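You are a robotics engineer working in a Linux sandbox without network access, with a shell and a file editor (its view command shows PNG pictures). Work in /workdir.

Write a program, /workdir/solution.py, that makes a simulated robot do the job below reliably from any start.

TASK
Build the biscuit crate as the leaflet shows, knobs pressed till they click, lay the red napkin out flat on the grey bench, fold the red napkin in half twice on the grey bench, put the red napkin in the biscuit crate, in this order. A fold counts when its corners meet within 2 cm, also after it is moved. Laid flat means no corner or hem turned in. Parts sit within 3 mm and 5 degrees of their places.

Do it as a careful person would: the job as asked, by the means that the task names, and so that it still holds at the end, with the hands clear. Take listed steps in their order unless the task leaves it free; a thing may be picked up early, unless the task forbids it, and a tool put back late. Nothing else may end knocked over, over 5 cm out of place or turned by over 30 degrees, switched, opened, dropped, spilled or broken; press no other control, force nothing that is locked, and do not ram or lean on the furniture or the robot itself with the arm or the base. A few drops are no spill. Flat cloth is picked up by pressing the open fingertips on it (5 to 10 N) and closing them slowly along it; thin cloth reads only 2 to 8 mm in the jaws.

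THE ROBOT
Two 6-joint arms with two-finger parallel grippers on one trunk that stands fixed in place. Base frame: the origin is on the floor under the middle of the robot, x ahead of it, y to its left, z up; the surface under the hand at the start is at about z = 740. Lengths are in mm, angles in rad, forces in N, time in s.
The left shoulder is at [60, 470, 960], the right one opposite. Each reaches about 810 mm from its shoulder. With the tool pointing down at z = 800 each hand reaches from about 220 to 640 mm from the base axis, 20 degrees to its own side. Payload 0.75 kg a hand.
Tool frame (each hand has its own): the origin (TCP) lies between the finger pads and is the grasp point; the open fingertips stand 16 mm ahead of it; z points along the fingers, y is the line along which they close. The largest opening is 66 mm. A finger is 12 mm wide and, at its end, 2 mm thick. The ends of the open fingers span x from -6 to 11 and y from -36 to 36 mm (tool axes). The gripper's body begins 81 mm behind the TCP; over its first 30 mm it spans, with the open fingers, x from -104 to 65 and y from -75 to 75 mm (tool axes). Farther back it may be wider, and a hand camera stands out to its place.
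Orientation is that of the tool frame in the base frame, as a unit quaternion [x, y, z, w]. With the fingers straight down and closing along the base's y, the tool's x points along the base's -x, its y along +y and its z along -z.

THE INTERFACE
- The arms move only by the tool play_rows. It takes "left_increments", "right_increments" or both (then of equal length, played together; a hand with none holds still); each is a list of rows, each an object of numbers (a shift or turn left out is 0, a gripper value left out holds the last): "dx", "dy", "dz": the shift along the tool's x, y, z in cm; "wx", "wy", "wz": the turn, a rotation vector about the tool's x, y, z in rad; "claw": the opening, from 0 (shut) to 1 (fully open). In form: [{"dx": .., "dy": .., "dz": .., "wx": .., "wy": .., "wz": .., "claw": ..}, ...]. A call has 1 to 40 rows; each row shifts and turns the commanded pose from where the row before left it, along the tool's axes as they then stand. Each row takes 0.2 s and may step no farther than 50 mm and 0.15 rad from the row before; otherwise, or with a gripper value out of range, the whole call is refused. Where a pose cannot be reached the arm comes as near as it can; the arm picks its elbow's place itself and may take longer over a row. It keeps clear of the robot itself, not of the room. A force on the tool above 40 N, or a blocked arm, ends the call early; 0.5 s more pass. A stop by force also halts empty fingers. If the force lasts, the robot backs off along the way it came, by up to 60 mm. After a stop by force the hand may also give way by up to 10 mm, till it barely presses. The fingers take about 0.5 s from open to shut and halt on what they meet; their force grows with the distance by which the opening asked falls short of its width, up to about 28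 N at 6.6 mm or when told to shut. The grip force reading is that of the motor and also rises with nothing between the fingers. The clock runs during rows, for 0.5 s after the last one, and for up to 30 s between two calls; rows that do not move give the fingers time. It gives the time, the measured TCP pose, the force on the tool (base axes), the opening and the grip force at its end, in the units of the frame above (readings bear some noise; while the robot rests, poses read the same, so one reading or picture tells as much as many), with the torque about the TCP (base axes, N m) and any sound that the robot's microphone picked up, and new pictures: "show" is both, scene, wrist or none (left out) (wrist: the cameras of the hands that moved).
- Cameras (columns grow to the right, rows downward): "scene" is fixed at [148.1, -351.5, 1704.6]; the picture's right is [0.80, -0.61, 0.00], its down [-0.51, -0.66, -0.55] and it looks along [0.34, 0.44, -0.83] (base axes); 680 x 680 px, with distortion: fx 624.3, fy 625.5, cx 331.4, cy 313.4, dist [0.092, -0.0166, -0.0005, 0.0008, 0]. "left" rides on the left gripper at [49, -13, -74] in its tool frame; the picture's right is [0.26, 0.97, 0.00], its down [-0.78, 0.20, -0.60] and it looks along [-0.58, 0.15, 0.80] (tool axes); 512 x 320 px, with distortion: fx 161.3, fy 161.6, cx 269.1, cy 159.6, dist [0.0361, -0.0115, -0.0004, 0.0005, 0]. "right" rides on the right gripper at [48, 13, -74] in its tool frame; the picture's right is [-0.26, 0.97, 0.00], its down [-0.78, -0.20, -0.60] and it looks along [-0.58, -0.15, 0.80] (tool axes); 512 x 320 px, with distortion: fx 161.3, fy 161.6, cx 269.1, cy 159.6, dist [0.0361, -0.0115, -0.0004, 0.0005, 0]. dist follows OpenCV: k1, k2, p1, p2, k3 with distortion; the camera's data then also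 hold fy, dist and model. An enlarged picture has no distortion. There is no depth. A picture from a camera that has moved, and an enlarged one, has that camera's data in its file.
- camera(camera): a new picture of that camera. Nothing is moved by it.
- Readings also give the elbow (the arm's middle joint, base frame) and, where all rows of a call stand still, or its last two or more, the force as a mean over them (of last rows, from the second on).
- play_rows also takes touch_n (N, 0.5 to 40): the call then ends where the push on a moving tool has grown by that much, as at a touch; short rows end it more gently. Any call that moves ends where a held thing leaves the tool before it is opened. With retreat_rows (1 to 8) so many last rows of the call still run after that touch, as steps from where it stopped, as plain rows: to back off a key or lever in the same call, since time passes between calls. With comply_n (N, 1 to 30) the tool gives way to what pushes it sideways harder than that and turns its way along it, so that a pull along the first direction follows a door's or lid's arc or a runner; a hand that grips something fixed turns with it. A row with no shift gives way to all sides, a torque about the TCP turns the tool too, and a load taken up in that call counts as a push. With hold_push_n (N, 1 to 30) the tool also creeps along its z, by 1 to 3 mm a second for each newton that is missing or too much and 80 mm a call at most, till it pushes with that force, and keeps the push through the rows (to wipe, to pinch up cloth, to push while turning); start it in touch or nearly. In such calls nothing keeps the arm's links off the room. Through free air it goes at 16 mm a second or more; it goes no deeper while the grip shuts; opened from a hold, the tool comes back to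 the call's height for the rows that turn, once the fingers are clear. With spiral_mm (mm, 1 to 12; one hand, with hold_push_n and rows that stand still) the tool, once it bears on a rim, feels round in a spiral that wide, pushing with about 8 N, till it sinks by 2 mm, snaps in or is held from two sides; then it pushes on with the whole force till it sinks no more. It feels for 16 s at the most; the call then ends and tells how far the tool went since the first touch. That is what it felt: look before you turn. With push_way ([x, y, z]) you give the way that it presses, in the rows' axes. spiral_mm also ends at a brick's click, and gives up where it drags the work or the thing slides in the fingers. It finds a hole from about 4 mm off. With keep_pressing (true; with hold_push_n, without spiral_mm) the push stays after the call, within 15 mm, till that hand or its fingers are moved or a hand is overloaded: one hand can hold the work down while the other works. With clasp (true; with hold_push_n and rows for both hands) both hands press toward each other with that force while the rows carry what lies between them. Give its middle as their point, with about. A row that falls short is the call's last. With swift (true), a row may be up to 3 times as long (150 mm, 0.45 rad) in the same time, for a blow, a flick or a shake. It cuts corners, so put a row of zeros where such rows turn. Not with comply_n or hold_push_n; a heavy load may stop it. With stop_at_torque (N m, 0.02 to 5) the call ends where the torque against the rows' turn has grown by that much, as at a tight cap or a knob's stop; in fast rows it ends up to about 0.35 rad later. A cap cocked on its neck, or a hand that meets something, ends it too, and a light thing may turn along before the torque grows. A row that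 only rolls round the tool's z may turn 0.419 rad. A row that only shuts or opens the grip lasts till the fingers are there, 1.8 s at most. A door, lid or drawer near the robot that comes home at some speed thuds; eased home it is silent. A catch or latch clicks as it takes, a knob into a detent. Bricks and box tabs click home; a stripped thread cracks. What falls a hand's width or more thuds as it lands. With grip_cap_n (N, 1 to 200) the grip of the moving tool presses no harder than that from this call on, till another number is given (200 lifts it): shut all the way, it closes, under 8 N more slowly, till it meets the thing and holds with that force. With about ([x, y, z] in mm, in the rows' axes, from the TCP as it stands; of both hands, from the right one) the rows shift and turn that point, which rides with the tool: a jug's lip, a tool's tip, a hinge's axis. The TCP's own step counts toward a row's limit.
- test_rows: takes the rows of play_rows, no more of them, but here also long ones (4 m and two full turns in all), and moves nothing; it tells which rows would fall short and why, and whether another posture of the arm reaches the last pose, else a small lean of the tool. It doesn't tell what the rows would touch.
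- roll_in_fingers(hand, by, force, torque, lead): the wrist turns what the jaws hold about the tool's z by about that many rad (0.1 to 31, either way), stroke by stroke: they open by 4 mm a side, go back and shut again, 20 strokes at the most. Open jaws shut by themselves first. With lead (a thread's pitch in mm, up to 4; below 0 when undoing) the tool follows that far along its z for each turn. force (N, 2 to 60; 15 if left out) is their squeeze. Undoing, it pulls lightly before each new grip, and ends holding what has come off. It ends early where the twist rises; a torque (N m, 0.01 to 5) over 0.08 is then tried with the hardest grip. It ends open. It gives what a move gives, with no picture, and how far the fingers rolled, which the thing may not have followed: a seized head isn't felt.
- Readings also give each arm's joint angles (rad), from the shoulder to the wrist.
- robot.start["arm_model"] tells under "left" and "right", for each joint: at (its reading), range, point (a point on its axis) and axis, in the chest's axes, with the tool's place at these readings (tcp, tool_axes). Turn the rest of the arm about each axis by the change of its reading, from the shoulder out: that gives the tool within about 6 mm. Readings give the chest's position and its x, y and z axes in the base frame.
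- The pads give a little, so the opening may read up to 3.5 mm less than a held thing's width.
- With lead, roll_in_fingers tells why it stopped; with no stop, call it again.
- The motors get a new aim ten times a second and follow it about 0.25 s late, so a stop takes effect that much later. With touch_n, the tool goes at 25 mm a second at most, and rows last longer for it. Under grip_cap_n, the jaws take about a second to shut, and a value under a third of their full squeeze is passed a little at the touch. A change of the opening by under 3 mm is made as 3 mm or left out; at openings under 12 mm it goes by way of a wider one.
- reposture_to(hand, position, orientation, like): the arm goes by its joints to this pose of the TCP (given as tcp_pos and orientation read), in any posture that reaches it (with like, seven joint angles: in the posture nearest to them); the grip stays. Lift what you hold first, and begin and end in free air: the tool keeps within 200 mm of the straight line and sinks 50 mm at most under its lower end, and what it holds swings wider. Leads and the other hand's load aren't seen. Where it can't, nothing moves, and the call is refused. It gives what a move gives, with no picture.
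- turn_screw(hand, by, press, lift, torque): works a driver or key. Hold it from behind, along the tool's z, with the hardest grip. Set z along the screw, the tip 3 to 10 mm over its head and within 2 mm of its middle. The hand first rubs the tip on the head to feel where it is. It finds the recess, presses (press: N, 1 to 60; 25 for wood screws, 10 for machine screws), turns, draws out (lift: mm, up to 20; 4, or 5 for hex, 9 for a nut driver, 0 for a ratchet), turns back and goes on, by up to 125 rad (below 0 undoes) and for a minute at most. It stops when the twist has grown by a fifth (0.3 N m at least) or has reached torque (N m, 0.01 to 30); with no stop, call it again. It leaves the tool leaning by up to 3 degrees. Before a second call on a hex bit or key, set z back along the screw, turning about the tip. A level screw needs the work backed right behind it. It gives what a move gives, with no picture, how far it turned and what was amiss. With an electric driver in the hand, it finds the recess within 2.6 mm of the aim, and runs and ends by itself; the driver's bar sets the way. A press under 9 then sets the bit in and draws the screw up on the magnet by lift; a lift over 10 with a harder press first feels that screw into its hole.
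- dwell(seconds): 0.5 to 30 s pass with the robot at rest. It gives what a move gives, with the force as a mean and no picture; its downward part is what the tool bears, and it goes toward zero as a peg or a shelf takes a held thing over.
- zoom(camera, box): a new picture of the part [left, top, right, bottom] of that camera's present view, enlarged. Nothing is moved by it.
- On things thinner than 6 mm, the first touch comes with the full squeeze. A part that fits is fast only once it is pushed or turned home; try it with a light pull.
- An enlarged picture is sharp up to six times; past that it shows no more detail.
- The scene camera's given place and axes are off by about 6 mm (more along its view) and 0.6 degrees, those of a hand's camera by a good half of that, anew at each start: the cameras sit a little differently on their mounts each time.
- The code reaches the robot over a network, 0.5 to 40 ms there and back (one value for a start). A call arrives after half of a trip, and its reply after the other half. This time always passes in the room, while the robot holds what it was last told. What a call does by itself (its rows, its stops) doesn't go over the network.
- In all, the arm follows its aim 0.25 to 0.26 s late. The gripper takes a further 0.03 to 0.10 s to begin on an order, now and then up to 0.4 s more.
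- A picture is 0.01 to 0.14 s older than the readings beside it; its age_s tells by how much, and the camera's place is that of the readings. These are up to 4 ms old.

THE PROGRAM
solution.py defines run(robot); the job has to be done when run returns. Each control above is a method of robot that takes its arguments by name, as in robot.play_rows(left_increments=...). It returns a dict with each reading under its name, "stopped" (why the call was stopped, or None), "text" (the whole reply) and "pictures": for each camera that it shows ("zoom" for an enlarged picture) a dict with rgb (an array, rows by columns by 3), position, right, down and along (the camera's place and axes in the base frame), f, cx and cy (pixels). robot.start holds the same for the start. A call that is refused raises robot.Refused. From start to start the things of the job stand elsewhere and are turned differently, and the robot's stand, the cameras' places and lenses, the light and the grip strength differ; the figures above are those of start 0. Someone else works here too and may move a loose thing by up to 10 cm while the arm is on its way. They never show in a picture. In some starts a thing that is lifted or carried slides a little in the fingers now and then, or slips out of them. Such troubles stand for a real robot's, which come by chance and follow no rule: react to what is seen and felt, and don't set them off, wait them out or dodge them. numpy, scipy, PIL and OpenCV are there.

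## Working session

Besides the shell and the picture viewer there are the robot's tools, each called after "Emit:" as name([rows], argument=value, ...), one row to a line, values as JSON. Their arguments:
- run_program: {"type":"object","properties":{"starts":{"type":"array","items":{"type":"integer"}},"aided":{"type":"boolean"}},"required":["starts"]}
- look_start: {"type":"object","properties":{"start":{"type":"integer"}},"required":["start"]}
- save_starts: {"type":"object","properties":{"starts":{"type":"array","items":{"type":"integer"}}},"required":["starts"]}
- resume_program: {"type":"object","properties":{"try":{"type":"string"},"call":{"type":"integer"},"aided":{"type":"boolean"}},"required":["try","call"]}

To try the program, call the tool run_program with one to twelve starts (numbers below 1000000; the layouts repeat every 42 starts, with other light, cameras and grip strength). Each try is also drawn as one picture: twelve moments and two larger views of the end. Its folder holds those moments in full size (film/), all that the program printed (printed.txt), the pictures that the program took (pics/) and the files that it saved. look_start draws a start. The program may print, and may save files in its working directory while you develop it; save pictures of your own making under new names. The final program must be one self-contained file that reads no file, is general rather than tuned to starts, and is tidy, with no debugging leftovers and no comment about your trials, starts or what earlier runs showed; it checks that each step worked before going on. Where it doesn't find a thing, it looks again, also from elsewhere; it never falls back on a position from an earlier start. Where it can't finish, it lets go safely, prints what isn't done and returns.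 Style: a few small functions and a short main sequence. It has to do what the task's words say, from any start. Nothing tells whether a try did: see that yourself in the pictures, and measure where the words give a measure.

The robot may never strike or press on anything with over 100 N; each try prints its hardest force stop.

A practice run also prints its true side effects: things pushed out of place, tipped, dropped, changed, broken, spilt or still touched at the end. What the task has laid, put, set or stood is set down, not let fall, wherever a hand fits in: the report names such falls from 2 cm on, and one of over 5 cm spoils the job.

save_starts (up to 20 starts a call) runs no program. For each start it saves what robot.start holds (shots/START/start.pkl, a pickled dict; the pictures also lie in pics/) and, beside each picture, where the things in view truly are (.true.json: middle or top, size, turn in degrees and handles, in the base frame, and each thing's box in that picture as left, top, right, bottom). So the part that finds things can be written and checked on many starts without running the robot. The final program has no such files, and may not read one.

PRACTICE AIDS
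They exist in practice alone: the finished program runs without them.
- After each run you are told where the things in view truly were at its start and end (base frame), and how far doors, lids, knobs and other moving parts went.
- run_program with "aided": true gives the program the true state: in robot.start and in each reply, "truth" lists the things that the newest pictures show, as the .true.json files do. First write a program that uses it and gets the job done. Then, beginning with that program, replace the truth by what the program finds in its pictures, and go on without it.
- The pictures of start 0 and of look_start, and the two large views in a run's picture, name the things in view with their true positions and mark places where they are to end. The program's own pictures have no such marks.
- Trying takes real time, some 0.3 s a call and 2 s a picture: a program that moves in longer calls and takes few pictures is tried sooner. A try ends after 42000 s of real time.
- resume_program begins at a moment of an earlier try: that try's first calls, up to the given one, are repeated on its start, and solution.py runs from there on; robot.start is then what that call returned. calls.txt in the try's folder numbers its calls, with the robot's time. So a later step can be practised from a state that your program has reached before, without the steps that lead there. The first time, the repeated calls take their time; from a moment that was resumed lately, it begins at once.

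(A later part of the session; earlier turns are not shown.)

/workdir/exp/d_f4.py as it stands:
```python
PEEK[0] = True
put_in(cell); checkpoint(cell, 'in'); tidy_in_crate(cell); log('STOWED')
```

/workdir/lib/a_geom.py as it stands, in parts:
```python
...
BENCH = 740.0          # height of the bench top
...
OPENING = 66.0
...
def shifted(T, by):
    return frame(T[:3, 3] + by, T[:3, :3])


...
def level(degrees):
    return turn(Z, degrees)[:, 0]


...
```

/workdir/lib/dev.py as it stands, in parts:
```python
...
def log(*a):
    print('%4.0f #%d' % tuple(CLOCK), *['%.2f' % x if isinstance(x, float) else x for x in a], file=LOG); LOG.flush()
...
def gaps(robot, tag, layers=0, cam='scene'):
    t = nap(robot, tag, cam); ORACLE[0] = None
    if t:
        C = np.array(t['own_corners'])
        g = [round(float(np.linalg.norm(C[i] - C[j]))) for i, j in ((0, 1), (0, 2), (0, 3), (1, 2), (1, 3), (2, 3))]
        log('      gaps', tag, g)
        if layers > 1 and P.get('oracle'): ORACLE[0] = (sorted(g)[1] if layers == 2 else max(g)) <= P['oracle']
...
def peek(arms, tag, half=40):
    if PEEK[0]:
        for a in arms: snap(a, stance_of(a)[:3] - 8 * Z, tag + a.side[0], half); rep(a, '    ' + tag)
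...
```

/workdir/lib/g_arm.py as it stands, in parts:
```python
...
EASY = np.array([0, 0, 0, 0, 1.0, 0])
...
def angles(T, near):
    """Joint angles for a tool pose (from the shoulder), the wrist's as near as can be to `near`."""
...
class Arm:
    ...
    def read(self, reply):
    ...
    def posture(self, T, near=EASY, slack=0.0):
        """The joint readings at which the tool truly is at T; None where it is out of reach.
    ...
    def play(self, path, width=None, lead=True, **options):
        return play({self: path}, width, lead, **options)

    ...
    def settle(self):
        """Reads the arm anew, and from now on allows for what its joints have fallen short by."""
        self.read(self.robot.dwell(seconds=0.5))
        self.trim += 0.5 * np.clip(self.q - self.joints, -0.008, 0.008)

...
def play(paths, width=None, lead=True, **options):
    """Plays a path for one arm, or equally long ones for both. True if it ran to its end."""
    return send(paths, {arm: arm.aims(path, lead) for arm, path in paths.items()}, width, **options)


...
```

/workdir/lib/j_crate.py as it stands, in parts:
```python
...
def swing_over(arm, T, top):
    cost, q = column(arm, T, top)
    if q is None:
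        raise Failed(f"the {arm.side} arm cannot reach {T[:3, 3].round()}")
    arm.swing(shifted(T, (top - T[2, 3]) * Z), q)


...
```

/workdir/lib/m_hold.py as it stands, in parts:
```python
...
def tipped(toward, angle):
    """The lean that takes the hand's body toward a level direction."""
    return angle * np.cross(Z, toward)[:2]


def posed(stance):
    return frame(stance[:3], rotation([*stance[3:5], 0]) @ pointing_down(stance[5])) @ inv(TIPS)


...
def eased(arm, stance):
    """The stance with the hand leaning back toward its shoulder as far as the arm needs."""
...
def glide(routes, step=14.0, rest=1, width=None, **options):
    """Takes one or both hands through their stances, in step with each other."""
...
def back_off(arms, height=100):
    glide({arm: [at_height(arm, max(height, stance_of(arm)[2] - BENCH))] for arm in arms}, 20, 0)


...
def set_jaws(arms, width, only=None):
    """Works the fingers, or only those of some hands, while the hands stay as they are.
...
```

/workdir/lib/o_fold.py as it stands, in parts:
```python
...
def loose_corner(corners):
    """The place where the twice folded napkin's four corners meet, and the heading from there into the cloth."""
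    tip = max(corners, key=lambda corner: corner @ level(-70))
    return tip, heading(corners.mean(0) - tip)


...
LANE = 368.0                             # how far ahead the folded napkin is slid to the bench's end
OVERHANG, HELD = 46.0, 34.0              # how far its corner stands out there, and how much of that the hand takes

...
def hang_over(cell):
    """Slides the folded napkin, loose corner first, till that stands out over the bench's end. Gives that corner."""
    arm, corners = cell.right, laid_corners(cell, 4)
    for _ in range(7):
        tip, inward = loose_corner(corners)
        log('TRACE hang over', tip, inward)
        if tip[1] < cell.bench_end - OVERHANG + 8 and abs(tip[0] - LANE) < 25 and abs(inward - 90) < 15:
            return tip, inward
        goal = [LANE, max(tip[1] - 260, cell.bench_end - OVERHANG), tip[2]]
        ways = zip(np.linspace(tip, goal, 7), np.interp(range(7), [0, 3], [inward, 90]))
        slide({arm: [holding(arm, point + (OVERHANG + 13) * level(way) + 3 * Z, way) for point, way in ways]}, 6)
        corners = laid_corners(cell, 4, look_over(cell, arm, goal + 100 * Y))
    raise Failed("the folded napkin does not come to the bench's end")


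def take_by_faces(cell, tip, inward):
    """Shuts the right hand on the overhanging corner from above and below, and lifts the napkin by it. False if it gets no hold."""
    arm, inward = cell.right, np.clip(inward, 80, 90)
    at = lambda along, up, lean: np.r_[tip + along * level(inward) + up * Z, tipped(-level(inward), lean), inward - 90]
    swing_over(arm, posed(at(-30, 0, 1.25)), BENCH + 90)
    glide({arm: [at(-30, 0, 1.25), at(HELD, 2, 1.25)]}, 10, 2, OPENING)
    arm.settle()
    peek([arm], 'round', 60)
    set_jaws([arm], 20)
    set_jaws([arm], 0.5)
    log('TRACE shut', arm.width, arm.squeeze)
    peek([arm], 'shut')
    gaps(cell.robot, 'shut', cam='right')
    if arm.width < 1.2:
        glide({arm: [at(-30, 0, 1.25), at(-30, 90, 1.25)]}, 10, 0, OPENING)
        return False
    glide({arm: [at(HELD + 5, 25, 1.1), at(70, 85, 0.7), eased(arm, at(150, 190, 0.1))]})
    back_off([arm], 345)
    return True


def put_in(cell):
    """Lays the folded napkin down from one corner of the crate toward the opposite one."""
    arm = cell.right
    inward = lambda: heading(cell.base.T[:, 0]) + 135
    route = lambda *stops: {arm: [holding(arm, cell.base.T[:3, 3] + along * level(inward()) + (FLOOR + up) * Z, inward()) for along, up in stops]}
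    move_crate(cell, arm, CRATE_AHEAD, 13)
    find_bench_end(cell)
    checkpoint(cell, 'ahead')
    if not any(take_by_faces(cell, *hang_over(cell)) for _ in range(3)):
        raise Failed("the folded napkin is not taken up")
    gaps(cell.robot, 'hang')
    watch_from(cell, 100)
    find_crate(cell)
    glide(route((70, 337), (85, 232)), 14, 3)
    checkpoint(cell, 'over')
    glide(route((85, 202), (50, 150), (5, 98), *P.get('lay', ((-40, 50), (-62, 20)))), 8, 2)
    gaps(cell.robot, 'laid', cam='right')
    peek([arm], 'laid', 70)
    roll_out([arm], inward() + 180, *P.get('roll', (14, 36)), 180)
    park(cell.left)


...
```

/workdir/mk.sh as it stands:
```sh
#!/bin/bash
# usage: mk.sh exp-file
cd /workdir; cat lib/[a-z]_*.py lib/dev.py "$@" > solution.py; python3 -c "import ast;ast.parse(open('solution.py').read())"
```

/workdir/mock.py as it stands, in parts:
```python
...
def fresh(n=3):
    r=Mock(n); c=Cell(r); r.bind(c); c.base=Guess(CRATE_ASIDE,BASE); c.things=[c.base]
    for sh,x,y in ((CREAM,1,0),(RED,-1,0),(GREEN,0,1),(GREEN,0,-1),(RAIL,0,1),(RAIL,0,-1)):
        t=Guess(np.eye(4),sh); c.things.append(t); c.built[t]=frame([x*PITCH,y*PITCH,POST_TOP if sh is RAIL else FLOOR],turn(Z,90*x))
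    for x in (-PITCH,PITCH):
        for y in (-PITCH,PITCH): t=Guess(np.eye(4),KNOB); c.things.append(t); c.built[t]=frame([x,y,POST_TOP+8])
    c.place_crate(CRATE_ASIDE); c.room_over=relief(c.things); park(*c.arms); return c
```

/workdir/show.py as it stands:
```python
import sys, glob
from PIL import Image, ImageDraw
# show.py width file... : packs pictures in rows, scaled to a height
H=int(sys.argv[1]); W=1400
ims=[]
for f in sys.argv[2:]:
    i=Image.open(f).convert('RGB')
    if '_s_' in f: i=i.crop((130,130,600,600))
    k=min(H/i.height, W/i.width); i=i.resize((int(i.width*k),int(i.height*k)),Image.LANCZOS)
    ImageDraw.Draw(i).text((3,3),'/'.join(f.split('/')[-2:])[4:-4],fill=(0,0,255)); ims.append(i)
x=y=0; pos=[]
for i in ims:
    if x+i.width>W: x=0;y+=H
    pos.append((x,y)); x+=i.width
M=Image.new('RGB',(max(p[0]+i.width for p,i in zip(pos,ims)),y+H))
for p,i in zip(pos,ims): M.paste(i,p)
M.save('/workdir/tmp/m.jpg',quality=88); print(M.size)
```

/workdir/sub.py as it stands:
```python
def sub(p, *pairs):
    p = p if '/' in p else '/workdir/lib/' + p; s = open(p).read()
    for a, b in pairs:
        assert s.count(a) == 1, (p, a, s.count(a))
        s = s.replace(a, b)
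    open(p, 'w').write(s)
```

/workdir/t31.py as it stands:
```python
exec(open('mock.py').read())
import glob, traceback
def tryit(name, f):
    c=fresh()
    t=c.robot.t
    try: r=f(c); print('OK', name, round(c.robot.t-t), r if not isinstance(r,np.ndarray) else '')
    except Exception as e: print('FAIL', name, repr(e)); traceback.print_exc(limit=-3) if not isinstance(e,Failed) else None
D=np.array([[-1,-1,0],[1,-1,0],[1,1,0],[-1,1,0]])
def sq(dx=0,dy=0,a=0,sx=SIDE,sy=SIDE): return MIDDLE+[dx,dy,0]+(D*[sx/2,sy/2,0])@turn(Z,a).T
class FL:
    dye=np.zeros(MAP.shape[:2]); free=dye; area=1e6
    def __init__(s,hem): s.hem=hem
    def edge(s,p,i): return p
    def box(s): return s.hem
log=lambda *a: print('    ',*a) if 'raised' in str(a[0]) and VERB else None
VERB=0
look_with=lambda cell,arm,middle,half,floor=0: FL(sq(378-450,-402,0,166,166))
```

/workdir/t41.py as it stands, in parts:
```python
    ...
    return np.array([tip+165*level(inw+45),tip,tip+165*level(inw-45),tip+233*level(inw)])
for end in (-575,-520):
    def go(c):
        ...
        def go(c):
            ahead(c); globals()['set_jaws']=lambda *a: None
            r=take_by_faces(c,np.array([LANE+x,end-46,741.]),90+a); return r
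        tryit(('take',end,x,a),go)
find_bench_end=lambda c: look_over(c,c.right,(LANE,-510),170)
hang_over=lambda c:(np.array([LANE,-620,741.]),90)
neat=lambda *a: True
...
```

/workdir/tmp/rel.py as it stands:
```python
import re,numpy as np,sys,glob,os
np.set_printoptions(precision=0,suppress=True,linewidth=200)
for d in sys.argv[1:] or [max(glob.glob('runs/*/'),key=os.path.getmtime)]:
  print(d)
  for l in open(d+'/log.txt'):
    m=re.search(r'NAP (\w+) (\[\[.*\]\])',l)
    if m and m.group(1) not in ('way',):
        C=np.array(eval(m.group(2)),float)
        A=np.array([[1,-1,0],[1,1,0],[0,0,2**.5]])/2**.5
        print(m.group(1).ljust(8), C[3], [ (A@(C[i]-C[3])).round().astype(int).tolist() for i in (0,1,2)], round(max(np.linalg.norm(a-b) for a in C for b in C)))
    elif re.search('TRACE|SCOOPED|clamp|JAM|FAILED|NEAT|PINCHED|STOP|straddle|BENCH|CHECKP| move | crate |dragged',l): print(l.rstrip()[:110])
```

View /workdir/tmp/m.jpg

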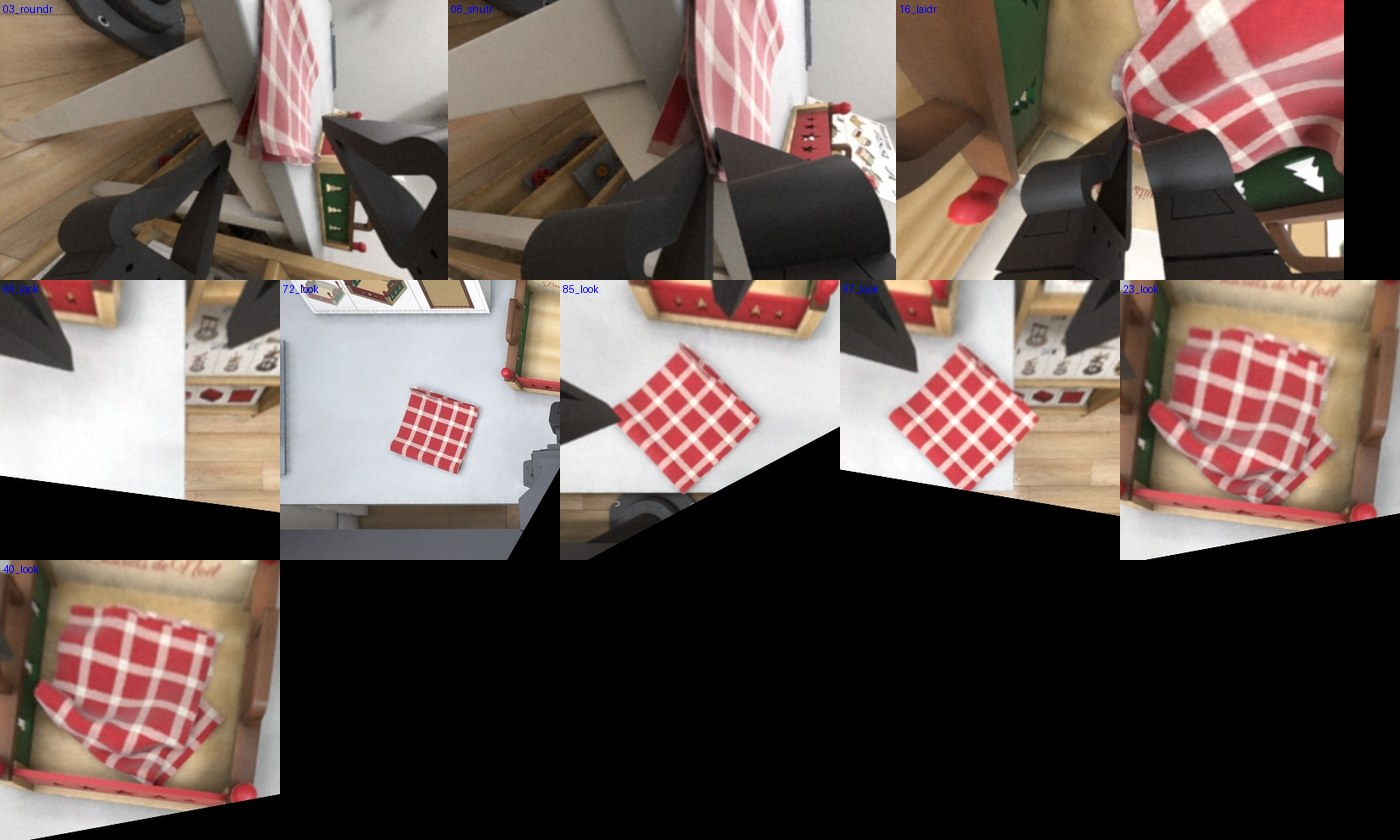

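```bash
cd /workdir; cat > tmp/e.py <<'EOF'
from sub import sub
s=open('lib/o_fold.py').read()
a=s.index('def take_by_faces'); b=s.index('def put_in')
s=s[:a]+'''def take_by_faces(cell, tip, inward):
    """Shuts the right hand on the overhanging corner from above and below, and lifts the napkin by it. False if it gets no hold."""
    arm, inward, brink = cell.right, np.clip(inward, 80, 90), np.array([tip[0], cell.bench_end, BENCH])
    at = lambda along, up, lean=1.35: np.r_[brink + along * level(inward) + up * Z, tipped(-level(inward), lean), inward - 90]
    swing_over(arm, posed(at(-80, 0)), BENCH + 90)
    glide({arm: [at(-80, -9)]}, 14, 0, OPENING)
    arm.settle()
    glide({arm: [at(-46, -11), at(-30, -20), at(-5, -20)]}, 6, 1)    # the lowest layer droops
    peek([arm], 'round', 60)
    widths = np.arange(60, 11, -8)
    play({arm: [posed(at(-5, 5 - 0.38 * width)) for width in widths]}, widths, grip_cap_n=200)
    set_jaws([arm], 0.5)
    log('TRACE shut', arm.width, arm.squeeze)
    peek([arm], 'shut')
    gaps(cell.robot, 'shut', cam='right')
    if arm.width < 1.2:
        glide({arm: [at(-80, 0), at(-80, 90)]}, 10, 0, OPENING)
        return False
    glide({arm: [at(2, 25, 1.15), at(30, 85, 0.7), eased(arm, at(110, 190, 0.1))]})
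    back_off([arm], 345)
    return True


'''+s[b:]
s=s.replace("OVERHANG, HELD = 46.0, 34.0              # how far its corner stands out there, and how much of that the hand takes","OVERHANG = 36.0                          # how far its corner stands out there")
s=s.replace("cell.bench_end - OVERHANG + 8","cell.bench_end - OVERHANG + 5").replace("(OVERHANG + 13)","(OVERHANG + 16)")
open('lib/o_fold.py','w').write(s)
EOF
python3 tmp/e.py; python3 t41.py | grep FAIL; echo '[{"from":"148_start13/twice813.pkl","call":850,"do":"d_f4.py","oracle":70}]' > tmp/params.json; ./mk.sh exp/w3.py
```

```text
FAIL ('take', -575, -25, -15) Failed('the right arm cannot reach [330. -inf 744.]')
FAIL ('take', -575, -25, 0) Failed('the right arm cannot reach [347. -inf 744.]')
FAIL ('take', -575, -25, 15) Failed('the right arm cannot reach [347. -inf 744.]')
FAIL ('take', -575, 0, -15) Failed('the right arm cannot reach [355. -inf 744.]')
FAIL ('take', -575, 0, 0) Failed('the right arm cannot reach [372. -inf 744.]')
FAIL ('take', -575, 0, 15) Failed('the right arm cannot reach [372. -inf 744.]')
FAIL ('take', -575, 25, -15) Failed('the right arm cannot reach [380. -inf 744.]')
FAIL ('take', -575, 25, 0) Failed('the right arm cannot reach [397. -inf 744.]')
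FAIL ('take', -575, 25, 15) Failed('the right arm cannot reach [397. -inf 744.]')
FAIL ('take', -520, -25, -15) Failed('the right arm cannot reach [330. -inf 744.]')
FAIL ('take', -520, -25, 0) Failed('the right arm cannot reach [347. -inf 744.]')
FAIL ('take', -520, -25, 15) Failed('the right arm cannot reach [347. -inf 744.]')
FAIL ('take', -520, 0, -15) Failed('the right arm cannot reach [355. -inf 744.]')
FAIL ('take', -520, 0, 0) Failed('the right arm cannot reach [372. -inf 744.]')
FAIL ('take', -520, 0, 15) Failed('the right arm cannot reach [372. -inf 744.]')
FAIL ('take', -520, 25, -15) Failed('the right arm cannot reach [380. -inf 744.]')
FAIL ('take', -520, 25, 0) Failed('the right arm cannot reach [397. -inf 744.]')
FAIL ('take', -520, 25, 15) Failed('the right arm cannot reach [397. -inf 744.]')
FAIL ('put', (-13, -13, -8)) Failed('the right arm cannot reach [372. -inf 744.]')
FAIL ('put', (-13, -13, 8)) Failed('the right arm cannot reach [372. -inf 744.]')
FAIL ('put', (-13, 13, -8)) Failed('the right arm cannot reach [372. -inf 744.]')
FAIL ('put', (-13, 13, 8)) Failed('the right arm cannot reach [372. -inf 744.]')
FAIL ('put', (13, -13, -8)) Failed('the right arm cannot reach [372. -inf 744.]')
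FAIL ('put', (13, -13, 8)) Failed('the right arm cannot reach [372. -inf 744.]')
FAIL ('put', (13, 13, -8)) Failed('the right arm cannot reach [372. -inf 744.]')
FAIL ('put', (13, 13, 8)) Failed('the right arm cannot reach [372. -inf 744.]')/workdir/lib/m_hold.py:25: RuntimeWarning: invalid value encountered in matmul
  return frame(stance[:3], rotation([*stance[3:5], 0]) @ pointing_down(stance[5])) @ inv(TIPS)
```

Emit:
resume_program(try="148_start13", call=850, aided=true)

```text
start 13: the program ran to its end; ended at 1208 s after 48 calls; force stops 0; side effects: none; picture: runs/156_start13/film.png
truly, at the start (base frame, mm): crate base middle [464.0, 87.0, 779.0], turned -101.0 degrees; green fir side middle [499.0, 437.0, 773.0], turned 0.0 degrees; red star side middle [499.0, 402.0, 773.0], turned 0.0 degrees; cream arched side middle [499.0, 367.0, 784.0], turned 0.0 degrees; green fir side middle [500.0, 332.0, 773.0], turned 0.0 degrees; handle rail middle [499.0, 518.0, 781.0], turned 0.0 degrees; handle rail middle [499.0, 475.0, 781.0], turned 0.0 degrees; red corner knob middle [296.0, 506.0, 751.0], turned -63.0 degrees; red corner knob middle [282.0, 429.0, 751.0], turned -5.0 degrees; red corner knob middle [377.0, 285.0, 751.0], turned -68.0 degrees; red corner knob middle [286.0, 331.0, 751.0], turned 159.0 degrees; red napkin middle [483.0, -229.0, 757.0], its own corners [[441.0, -255.0, 740.0], [388.0, -229.0, 757.0], [434.0, -199.0, 771.0], [572.0, -304.0, 741.0]], 25% lying open; grey bench top [645.0, 30.0, 740.0], turned 90.0 degrees; biscuit crate top [464.0, 87.0, 749.0], turned -101.0 degrees; crate parts board middle [474.0, 422.0, 750.0], turned -90.0 degrees
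truly, at the end (base frame, mm): crate base middle [622.0, -377.0, 779.0], turned -97.0 degrees; green fir side middle [607.0, -491.0, 775.0], turned 173.0 degrees; red star side middle [508.0, -363.0, 775.0], turned -97.0 degrees; cream arched side middle [737.0, -391.0, 786.0], turned 83.0 degrees; green fir side middle [637.0, -263.0, 775.0], turned -7.0 degrees; handle rail middle [607.0, -491.0, 822.0], turned 173.0 degrees; handle rail middle [637.0, -263.0, 822.0], turned -7.0 degrees; red corner knob middle [494.0, -476.0, 823.0], turned 42.0 degrees; red corner knob middle [751.0, -277.0, 823.0], turned 58.0 degrees; red corner knob middle [722.0, -505.0, 823.0], turned -54.0 degrees; red corner knob middle [523.0, -248.0, 823.0], turned 116.0 degrees; red napkin middle [357.0, -500.0, 743.0], its own corners [[355.0, -610.0, 750.0], [357.0, -606.0, 724.0], [357.0, -614.0, 740.0], [360.0, -613.0, 741.0]], 26% lying open; grey bench top [645.0, 30.0, 740.0], turned 90.0 degrees; biscuit crate top [622.0, -377.0, 749.0], turned -97.0 degrees; crate parts board middle [474.0, 422.0, 750.0], turned -90.0 degrees
FAILED the right arm cannot reach [ 370. -670.  744.]
```

```bash
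cd /workdir; python3 tmp/rel.py | tail -22; d=$(ls -td runs/*/ | head -1); python3 show.py 280 $d/p*.jpg $(ls $d/v*.jpg | tail -3)
```

```text
1135 #851    TRUTH crate parts board [474. 422. 750.]
1135 #851    TRUTH crate base [ 370. -406.  779.]
1138 #854 crate 0 0.59 [-0.2  0.2  0.1]
1138 #854 move [264.2  25.1  -0.6]
1141 #857 crate 0 0.57 [ 0.  -0.3  0. ]
1152 #860    TRUTH crate base [ 622. -377.  779.]
1153 #862 crate 0 0.57 [-2.6  0.5 -4.1]
1153 #862   dragged [11.  -4.6  4.1] [-21.6  -7.    3.8]
1157 #866 crate 0 0.66 [ 0.1 -0.6 -0. ]
1157 #866 move [10.8 -4.   4.1]
1160 #869 BENCH END -574.00 0.30
1160 #869 CHECKPOINT ahead
laid4    [ 474. -153.  743.] [[-4, -4, 7], [0, -1, -2], [0, -3, -1]] 10
1164 #873 NEAT 4 [ 5.2  8.1  8.3 13.3] squares 18 regular 17 [ 2.1  2.4  4.1  4.5  6.6 18.6]
1164 #873 TRACE hang over [ 478.8 -147.7  741. ] 115.47
laid4    [ 362. -412.  743.] [[-6, -1, 7], [-1, -1, -2], [-1, -2, -1]] 10
1188 #886 NEAT 4 [ 7.3  9.3  9.5 13.4] squares 18 regular 17 [ 2.6  2.7  3.2  3.7  5.3 18.2]
1188 #886 TRACE hang over [ 370.1 -406.3  741. ] 89.05
laid4    [ 360. -613.  741.] [[-6, -1, 9], [-7, 3, -17], [-1, -3, -1]] 26
1208 #898 NEAT 4 [ 8.1 10.6 11.5 12. ] squares 17 regular 17 [2.5 2.8 2.8 2.8 4.4 6.3]
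1208 #898 TRACE hang over [ 368.  -610.7  741. ] 88.96
1208 #898 FAILED the right arm cannot reach [ 370. -670.  744.]Traceback (most recent call last):
  File "/workdir/show.py", line 7, in <module>
    i=Image.open(f).convert('RGB')
      ~~~~~~~~~~^^^
    fp = builtins.open(filename, "rb")
FileNotFoundError: [Errno 2] No such file or directory: 'runs/156_start13//p*.jpg'
```

View /workdir/tmp/m.jpg

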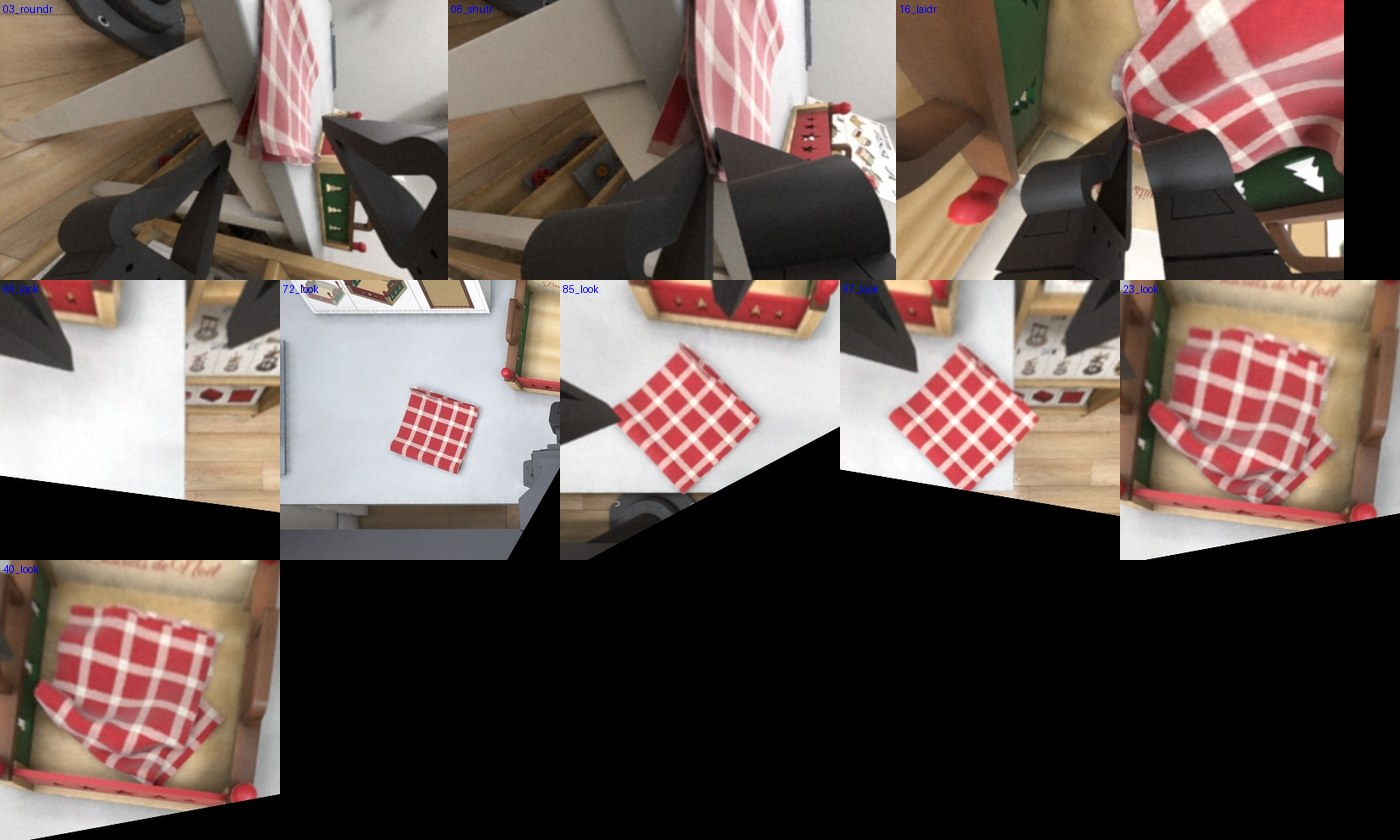

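```bash
cd /workdir; cat > t43.py <<'EOF'
exec(open('t31.py').read())
c=fresh(); arm=c.right
for inward in (90,82,75,68):
  for lean in (1.15,1.25,1.35):
    out=[]
    for x in (345,368,392):
      for along,up in ((-80,90),(-80,-9),(-5,-20)):
        s=np.r_[np.array([x,-576,740.]) + along*level(inward)+up*Z, tipped(-level(inward),lean), inward-90]
        q=angles(shifted(posed(s),-arm.shoulder),EASY); out.append((round(float(q[4]),2), arm.posture(posed(s)) is not None))
    print(inward,lean,[o[0] if o[1] else -o[0] for o in out])
EOF
python3 t43.py
```

```text
90 1.15 [1.83, 1.71, 1.52, 1.85, 1.74, 1.54, 1.87, 1.77, 1.57]
90 1.25 [1.91, 1.81, 1.61, 1.93, 1.83, 1.64, 1.95, -1.87, 1.67]
90 1.35 [1.99, -1.9, 1.7, 2.01, -1.93, 1.73, 2.03, -1.96, 1.76]
82 1.15 [1.74, 1.62, 1.44, 1.76, 1.64, 1.46, 1.77, 1.66, 1.49]
82 1.25 [1.82, 1.71, 1.54, 1.83, 1.73, 1.56, 1.84, 1.75, 1.58]
82 1.35 [1.9, 1.81, 1.63, 1.91, 1.83, 1.65, 1.92, -1.85, 1.67]
75 1.15 [1.67, 1.54, 1.38, 1.67, 1.55, 1.4, 1.68, 1.57, 1.41]
75 1.25 [1.75, 1.63, 1.47, 1.75, 1.65, 1.49, 1.76, 1.66, 1.51]
75 1.35 [1.82, 1.73, 1.57, 1.82, 1.74, 1.58, 1.83, 1.75, 1.6]
68 1.15 [1.6, 1.47, 1.32, 1.59, 1.47, 1.33, 1.59, 1.48, 1.35]
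68 1.25 [1.67, 1.56, 1.41, 1.67, 1.56, 1.43, 1.67, 1.57, 1.44]
68 1.35 [1.75, 1.65, 1.51, 1.74, 1.65, 1.52, 1.74, 1.66, 1.53]
```

```bash
cd /workdir; cat > tmp/e.py <<'EOF'
from sub import sub
s=open('lib/o_fold.py').read()
s=s.replace("def take_by_faces(cell, tip, inward):","def take_by_faces(cell, tip):").replace("cell.right, np.clip(inward, 80, 90), np.array","cell.right, 80, np.array").replace("lean=1.35","lean=1.3").replace("at(-80,","at(-68,")
s=s.replace("            return tip, inward\n","            return tip\n").replace("take_by_faces(cell, *hang_over(cell))","take_by_faces(cell, hang_over(cell))")
open('lib/o_fold.py','w').write(s)
sub('t41.py',("r=take_by_faces(c,np.array([LANE+x,end-46,741.]),90+a)","c.bench_end=end; r=take_by_faces(c,np.array([LANE+x,end-46,741.]))"),
("hang_over=lambda c:(np.array([LANE,-620,741.]),90)","def hang_over(c): c.bench_end=-575; return np.array([LANE,-620,741.])"),("(-575,-520)","(-585,-515)"))
EOF
python3 tmp/e.py; python3 t41.py | grep FAIL; echo '[{"from":"148_start13/twice813.pkl","call":850,"do":"d_f4.py","oracle":70}]' > tmp/params.json; ./mk.sh exp/w3.py
```

```text
FAIL ('take', -575, -25, -15) TypeError('take_by_faces() takes 2 positional arguments but 3 were given')
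FAIL ('take', -575, -25, 0) TypeError('take_by_faces() takes 2 positional arguments but 3 were given')
FAIL ('take', -575, -25, 15) TypeError('take_by_faces() takes 2 positional arguments but 3 were given')
FAIL ('take', -575, 0, -15) TypeError('take_by_faces() takes 2 positional arguments but 3 were given')
FAIL ('take', -575, 0, 0) TypeError('take_by_faces() takes 2 positional arguments but 3 were given')
FAIL ('take', -575, 0, 15) TypeError('take_by_faces() takes 2 positional arguments but 3 were given')
FAIL ('take', -575, 25, -15) TypeError('take_by_faces() takes 2 positional arguments but 3 were given')
FAIL ('take', -575, 25, 0) TypeError('take_by_faces() takes 2 positional arguments but 3 were given')
FAIL ('take', -575, 25, 15) TypeError('take_by_faces() takes 2 positional arguments but 3 were given')
FAIL ('take', -520, -25, -15) TypeError('take_by_faces() takes 2 positional arguments but 3 were given')
FAIL ('take', -520, -25, 0) TypeError('take_by_faces() takes 2 positional arguments but 3 were given')
FAIL ('take', -520, -25, 15) TypeError('take_by_faces() takes 2 positional arguments but 3 were given')
FAIL ('take', -520, 0, -15) TypeError('take_by_faces() takes 2 positional arguments but 3 were given')
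FAIL ('take', -520, 0, 0) TypeError('take_by_faces() takes 2 positional arguments but 3 were given')
FAIL ('take', -520, 0, 15) TypeError('take_by_faces() takes 2 positional arguments but 3 were given')
FAIL ('take', -520, 25, -15) TypeError('take_by_faces() takes 2 positional arguments but 3 were given')
FAIL ('take', -520, 25, 0) TypeError('take_by_faces() takes 2 positional arguments but 3 were given')
FAIL ('take', -520, 25, 15) TypeError('take_by_faces() takes 2 positional arguments but 3 were given')
FAIL ('put', (-13, -13, -8)) ValueError('setting an array element with a sequence. The requested array has an inhomogeneous shape after 1 dimensions. The detected shape was (3,) + inhomogeneous part.')
FAIL ('put', (-13, -13, 8)) ValueError('setting an array element with a sequence. The requested array has an inhomogeneous shape after 1 dimensions. The detected shape was (3,) + inhomogeneous part.')
FAIL ('put', (-13, 13, -8)) ValueError('setting an array element with a sequence. The requested array has an inhomogeneous shape after 1 dimensions. The detected shape was (3,) + inhomogeneous part.')
FAIL ('put', (-13, 13, 8)) ValueError('setting an array element with a sequence. The requested array has an inhomogeneous shape after 1 dimensions. The detected shape was (3,) + inhomogeneous part.')
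FAIL ('put', (13, -13, -8)) ValueError('setting an array element with a sequence. The requested array has an inhomogeneous shape after 1 dimensions. The detected shape was (3,) + inhomogeneous part.')
FAIL ('put', (13, -13, 8)) ValueError('setting an array element with a sequence. The requested array has an inhomogeneous shape after 1 dimensions. The detected shape was (3,) + inhomogeneous part.')
FAIL ('put', (13, 13, -8)) ValueError('setting an array element with a sequence. The requested array has an inhomogeneous shape after 1 dimensions. The detected shape was (3,) + inhomogeneous part.')
FAIL ('put', (13, 13, 8)) ValueError('setting an array element with a sequence. The requested array has an inhomogeneous shape after 1 dimensions. The detected shape was (3,) + inhomogeneous part.')Traceback (most recent call last):
  File "/workdir/tmp/e.py", line 6, in <module>
    sub('t41.py',("r=take_by_faces(c,np.array([LANE+x,end-46,741.]),90+a)","c.bench_end=end; r=take_by_faces(c,np.array([LANE+x,end-46,741.]))"),
    ~~~^^^^^^^^^^^^^^^^^^^^^^^^^^^^^^^^^^^^^^^^^^^^^^^^^^^^^^^^^^^^^^^^^^^^^^^^^^^^^^^^^^^^^^^^^^^^^^^^^^^^^^^^^^^^^^^^^^^^^^^^^^^^^^^^^^^^^^^^^^
    ("hang_over=lambda c:(np.array([LANE,-620,741.]),90)","def hang_over(c): c.bench_end=-575; return np.array([LANE,-620,741.])"),("(-575,-520)","(-585,-515)"))
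    ^^^^^^^^^^^^^^^^^^^^^^^^^^^^^^^^^^^^^^^^^^^^^^^^^^^^^^^^^^^^^^^^^^^^^^^^^^^^^^^^^^^^^^^^^^^^^^^^^^^^^^^^^^^^^^^^^^^^^^^^^^^^^^^^^^^^^^^^^^^^^^^^^^^^^^^^^^^^^
  File "/workdir/sub.py", line 2, in sub
    p = p if '/' in p else '/workdir/lib/' + p; s = open(p).read()
                                                    ~~~~^^^
FileNotFoundError: [Errno 2] No such file or directory: '/workdir/lib/t41.py'
Traceback (most recent call last):
  File "<string>", line 6, in tryit
  File "/workdir/t41.py", line 18, in go
    r=take_by_faces(c,np.array([LANE+x,end-46,741.]),90+a); return r
TypeError: take_by_faces() takes 2 positional arguments but 3 were given
Traceback (most recent call last):
  File "<string>", line 6, in tryit
  File "/workdir/t41.py", line 18, in go
    r=take_by_faces(c,np.array([LANE+x,end-46,741.]),90+a); return r
TypeError: take_by_faces() takes 2 positional arguments but 3 were given
Traceback (most recent call last):
  File "<string>", line 6, in tryit
  File "/workdir/t41.py", line 18, in go
    r=take_by_faces(c,np.array([LANE+x,end-46,741.]),90+a); return r
TypeError: take_by_faces() takes 2 positional arguments but 3 were given
Traceback (most recent call last):
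  File "<string>", line 6, in tryit
  File "/workdir/t41.py", line 18, in go
    r=take_by_faces(c,np.array([LANE+x,end-46,741.]),90+a); return r
TypeError: take_by_faces() takes 2 positional arguments but 3 were given
Traceback (most recent call last):
  File "<string>", line 6, in tryit
  File "/workdir/t41.py", line 18, in go
    r=take_by_faces(c,np.array([LANE+x,end-46,741.]),90+a); return r
TypeError: take_by_faces() takes 2 positional arguments but 3 were given
Traceback (most recent call last):
  File "<string>", line 6, in tryit
  File "/workdir/t41.py", line 18, in go
    r=take_by_faces(c,np.array([LANE+x,end-46,741.]),90+a); return r
TypeError: take_by_faces() takes 2 positional arguments but 3 were given
Traceback (most recent call last):
  File "<string>", line 6, in tryit
  File "/workdir/t41.py", line 18, in go
    r=take_by_faces(c,np.array([LANE+x,end-46,741.]),90+a); return r
TypeError: take_by_faces() takes 2 positional arguments but 3 were given
Traceback (most recent call last):
  File "<string>", line 6, in tryit
  File "/workdir/t41.py", line 18, in go
    r=take_by_faces(c,np.array([LANE+x,end-46,741.]),90+a); return r
TypeError: take_by_faces() takes 2 positional arguments but 3 were given
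Traceback (most recent call last):
  File "<string>", line 6, in tryit
  File "/workdir/t41.py", line 18, in go
    r=take_by_faces(c,np.array([LANE+x,end-46,741.]),90+a); return r
TypeError: take_by_faces() takes 2 positional arguments but 3 were given
Traceback (most recent call last):
  File "<string>", line 6, in tryit
  File "/workdir/t41.py", line 18, in go
    r=take_by_faces(c,np.array([LANE+x,end-46,741.]),90+a); return r
TypeError: take_by_faces() takes 2 positional arguments but 3 were given
Traceback (most recent call last):
  File "<string>", line 6, in tryit
  File "/workdir/t41.py", line 18, in go
    r=take_by_faces(c,np.array([LANE+x,end-46,741.]),90+a); return r
TypeError: take_by_faces() takes 2 positional arguments but 3 were given
Traceback (most recent call last):
  File "<string>", line 6, in tryit
  File "/workdir/t41.py", line 18, in go
    r=take_by_faces(c,np.array([LANE+x,end-46,741.]),90+a); return r
TypeError: take_by_faces() takes 2 positional arguments but 3 were given
Traceback (most recent call last):
  File "<string>", line 6, in tryit
  File "/workdir/t41.py", line 18, in go
    r=take_by_faces(c,np.array([LANE+x,end-46,741.]),90+a); return r
TypeError: take_by_faces() takes 2 positional arguments but 3 were given
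Traceback (most recent call last):
  File "<string>", line 6, in tryit
  File "/workdir/t41.py", line 18, in go
    r=take_by_faces(c,np.array([LANE+x,end-46,741.]),90+a); return r
TypeError: take_by_faces() takes 2 positional arguments but 3 were given
Traceback (most recent call last):
  File "<string>", line 6, in tryit
  File "/workdir/t41.py", line 18, in go
    r=take_by_faces(c,np.array([LANE+x,end-46,741.]),90+a); return r
TypeError: take_by_faces() takes 2 positional arguments but 3 were given
Traceback (most recent call last):
  File "<string>", line 6, in tryit
  File "/workdir/t41.py", line 18, in go
    r=take_by_faces(c,np.array([LANE+x,end-46,741.]),90+a); return r
TypeError: take_by_faces() takes 2 positional arguments but 3 were given
Traceback (most recent call last):
  File "<string>", line 6, in tryit
  File "/workdir/t41.py", line 18, in go
    r=take_by_faces(c,np.array([LANE+x,end-46,741.]),90+a); return r
TypeError: take_by_faces() takes 2 positional arguments but 3 were given
Traceback (most recent call last):
  File "<string>", line 6, in tryit
  File "/workdir/t41.py", line 18, in go
    r=take_by_faces(c,np.array([LANE+x,end-46,741.]),90+a); return r
TypeError: take_by_faces() takes 2 positional arguments but 3 were given
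Traceback (most recent call last):
  File "/workdir/lib/o_fold.py", line 225, in put_in
    if not any(take_by_faces(cell, hang_over(cell)) for _ in range(3)):
           ~~~^^^^^^^^^^^^^^^^^^^^^^^^^^^^^^^^^^^^^^^^^^^^^^^^^^^^^^^^
  File "/workdir/lib/o_fold.py", line 225, in <genexpr>
    if not any(take_by_faces(cell, hang_over(cell)) for _ in range(3)):
               ~~~~~~~~~~~~~^^^^^^^^^^^^^^^^^^^^^^^
  File "/workdir/lib/o_fold.py", line 196, in take_by_faces
    arm, inward, brink = cell.right, 80, np.array([tip[0], cell.bench_end, BENCH])
                                         ~~~~~~~~^^^^^^^^^^^^^^^^^^^^^^^^^^^^^^^^^
ValueError: setting an array element with a sequence. The requested array has an inhomogeneous shape after 1 dimensions. The detected shape was (3,) + inhomogeneous part.
Traceback (most recent call last):
  File "/workdir/lib/o_fold.py", line 225, in put_in
    if not any(take_by_faces(cell, hang_over(cell)) for _ in range(3)):
           ~~~^^^^^^^^^^^^^^^^^^^^^^^^^^^^^^^^^^^^^^^^^^^^^^^^^^^^^^^^
  File "/workdir/lib/o_fold.py", line 225, in <genexpr>
    if not any(take_by_faces(cell, hang_over(cell)) for _ in range(3)):
               ~~~~~~~~~~~~~^^^^^^^^^^^^^^^^^^^^^^^
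  File "/workdir/lib/o_fold.py", line 196, in take_by_faces
    arm, inward, brink = cell.right, 80, np.array([tip[0], cell.bench_end, BENCH])
                                         ~~~~~~~~^^^^^^^^^^^^^^^^^^^^^^^^^^^^^^^^^
ValueError: setting an array element with a sequence. The requested array has an inhomogeneous shape after 1 dimensions. The detected shape was (3,) + inhomogeneous part.
Traceback (most recent call last):
  File "/workdir/lib/o_fold.py", line 225, in put_in
    if not any(take_by_faces(cell, hang_over(cell)) for _ in range(3)):
           ~~~^^^^^^^^^^^^^^^^^^^^^^^^^^^^^^^^^^^^^^^^^^^^^^^^^^^^^^^^
  File "/workdir/lib/o_fold.py", line 225, in <genexpr>
    if not any(take_by_faces(cell, hang_over(cell)) for _ in range(3)):
               ~~~~~~~~~~~~~^^^^^^^^^^^^^^^^^^^^^^^
  File "/workdir/lib/o_fold.py", line 196, in take_by_faces
    arm, inward, brink = cell.right, 80, np.array([tip[0], cell.bench_end, BENCH])
                                         ~~~~~~~~^^^^^^^^^^^^^^^^^^^^^^^^^^^^^^^^^
ValueError: setting an array element with a sequence. The requested array has an inhomogeneous shape after 1 dimensions. The detected shape was (3,) + inhomogeneous part.
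Traceback (most recent call last):
  File "/workdir/lib/o_fold.py", line 225, in put_in
    if not any(take_by_faces(cell, hang_over(cell)) for _ in range(3)):
           ~~~^^^^^^^^^^^^^^^^^^^^^^^^^^^^^^^^^^^^^^^^^^^^^^^^^^^^^^^^
  File "/workdir/lib/o_fold.py", line 225, in <genexpr>
    if not any(take_by_faces(cell, hang_over(cell)) for _ in range(3)):
               ~~~~~~~~~~~~~^^^^^^^^^^^^^^^^^^^^^^^
  File "/workdir/lib/o_fold.py", line 196, in take_by_faces
    arm, inward, brink = cell.right, 80, np.array([tip[0], cell.bench_end, BENCH])
                                         ~~~~~~~~^^^^^^^^^^^^^^^^^^^^^^^^^^^^^^^^^
ValueError: setting an array element with a sequence. The requested array has an inhomogeneous shape after 1 dimensions. The detected shape was (3,) + inhomogeneous part.
Traceback (most recent call last):
  File "/workdir/lib/o_fold.py", line 225, in put_in
    if not any(take_by_faces(cell, hang_over(cell)) for _ in range(3)):
           ~~~^^^^^^^^^^^^^^^^^^^^^^^^^^^^^^^^^^^^^^^^^^^^^^^^^^^^^^^^
  File "/workdir/lib/o_fold.py", line 225, in <genexpr>
    if not any(take_by_faces(cell, hang_over(cell)) for _ in range(3)):
               ~~~~~~~~~~~~~^^^^^^^^^^^^^^^^^^^^^^^
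  File "/workdir/lib/o_fold.py", line 196, in take_by_faces
    arm, inward, brink = cell.right, 80, np.array([tip[0], cell.bench_end, BENCH])
                                         ~~~~~~~~^^^^^^^^^^^^^^^^^^^^^^^^^^^^^^^^^
ValueError: setting an array element with a sequence. The requested array has an inhomogeneous shape after 1 dimensions. The detected shape was (3,) + inhomogeneous part.
Traceback (most recent call last):
  File "/workdir/lib/o_fold.py", line 225, in put_in
    if not any(take_by_faces(cell, hang_over(cell)) for _ in range(3)):
           ~~~^^^^^^^^^^^^^^^^^^^^^^^^^^^^^^^^^^^^^^^^^^^^^^^^^^^^^^^^
  File "/workdir/lib/o_fold.py", line 225, in <genexpr>
    if not any(take_by_faces(cell, hang_over(cell)) for _ in range(3)):
               ~~~~~~~~~~~~~^^^^^^^^^^^^^^^^^^^^^^^
  File "/workdir/lib/o_fold.py", line 196, in take_by_faces
    arm, inward, brink = cell.right, 80, np.array([tip[0], cell.bench_end, BENCH])
                                         ~~~~~~~~^^^^^^^^^^^^^^^^^^^^^^^^^^^^^^^^^
ValueError: setting an array element with a sequence. The requested array has an inhomogeneous shape after 1 dimensions. The detected shape was (3,) + inhomogeneous part.
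Traceback (most recent call last):
  File "/workdir/lib/o_fold.py", line 225, in put_in
    if not any(take_by_faces(cell, hang_over(cell)) for _ in range(3)):
           ~~~^^^^^^^^^^^^^^^^^^^^^^^^^^^^^^^^^^^^^^^^^^^^^^^^^^^^^^^^
  File "/workdir/lib/o_fold.py", line 225, in <genexpr>
    if not any(take_by_faces(cell, hang_over(cell)) for _ in range(3)):
               ~~~~~~~~~~~~~^^^^^^^^^^^^^^^^^^^^^^^
  File "/workdir/lib/o_fold.py", line 196, in take_by_faces
    arm, inward, brink = cell.right, 80, np.array([tip[0], cell.bench_end, BENCH])
                                         ~~~~~~~~^^^^^^^^^^^^^^^^^^^^^^^^^^^^^^^^^
ValueError: setting an array element with a sequence. The requested array has an inhomogeneous shape after 1 dimensions. The detected shape was (3,) + inhomogeneous part.
Traceback (most recent call last):
  File "/workdir/lib/o_fold.py", line 225, in put_in
    if not any(take_by_faces(cell, hang_over(cell)) for _ in range(3)):
           ~~~^^^^^^^^^^^^^^^^^^^^^^^^^^^^^^^^^^^^^^^^^^^^^^^^^^^^^^^^
  File "/workdir/lib/o_fold.py", line 225, in <genexpr>
    if not any(take_by_faces(cell, hang_over(cell)) for _ in range(3)):
               ~~~~~~~~~~~~~^^^^^^^^^^^^^^^^^^^^^^^
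  File "/workdir/lib/o_fold.py", line 196, in take_by_faces
    arm, inward, brink = cell.right, 80, np.array([tip[0], cell.bench_end, BENCH])
                                         ~~~~~~~~^^^^^^^^^^^^^^^^^^^^^^^^^^^^^^^^^
ValueError: setting an array element with a sequence. The requested array has an inhomogeneous shape after 1 dimensions. The detected shape was (3,) + inhomogeneous part.
```

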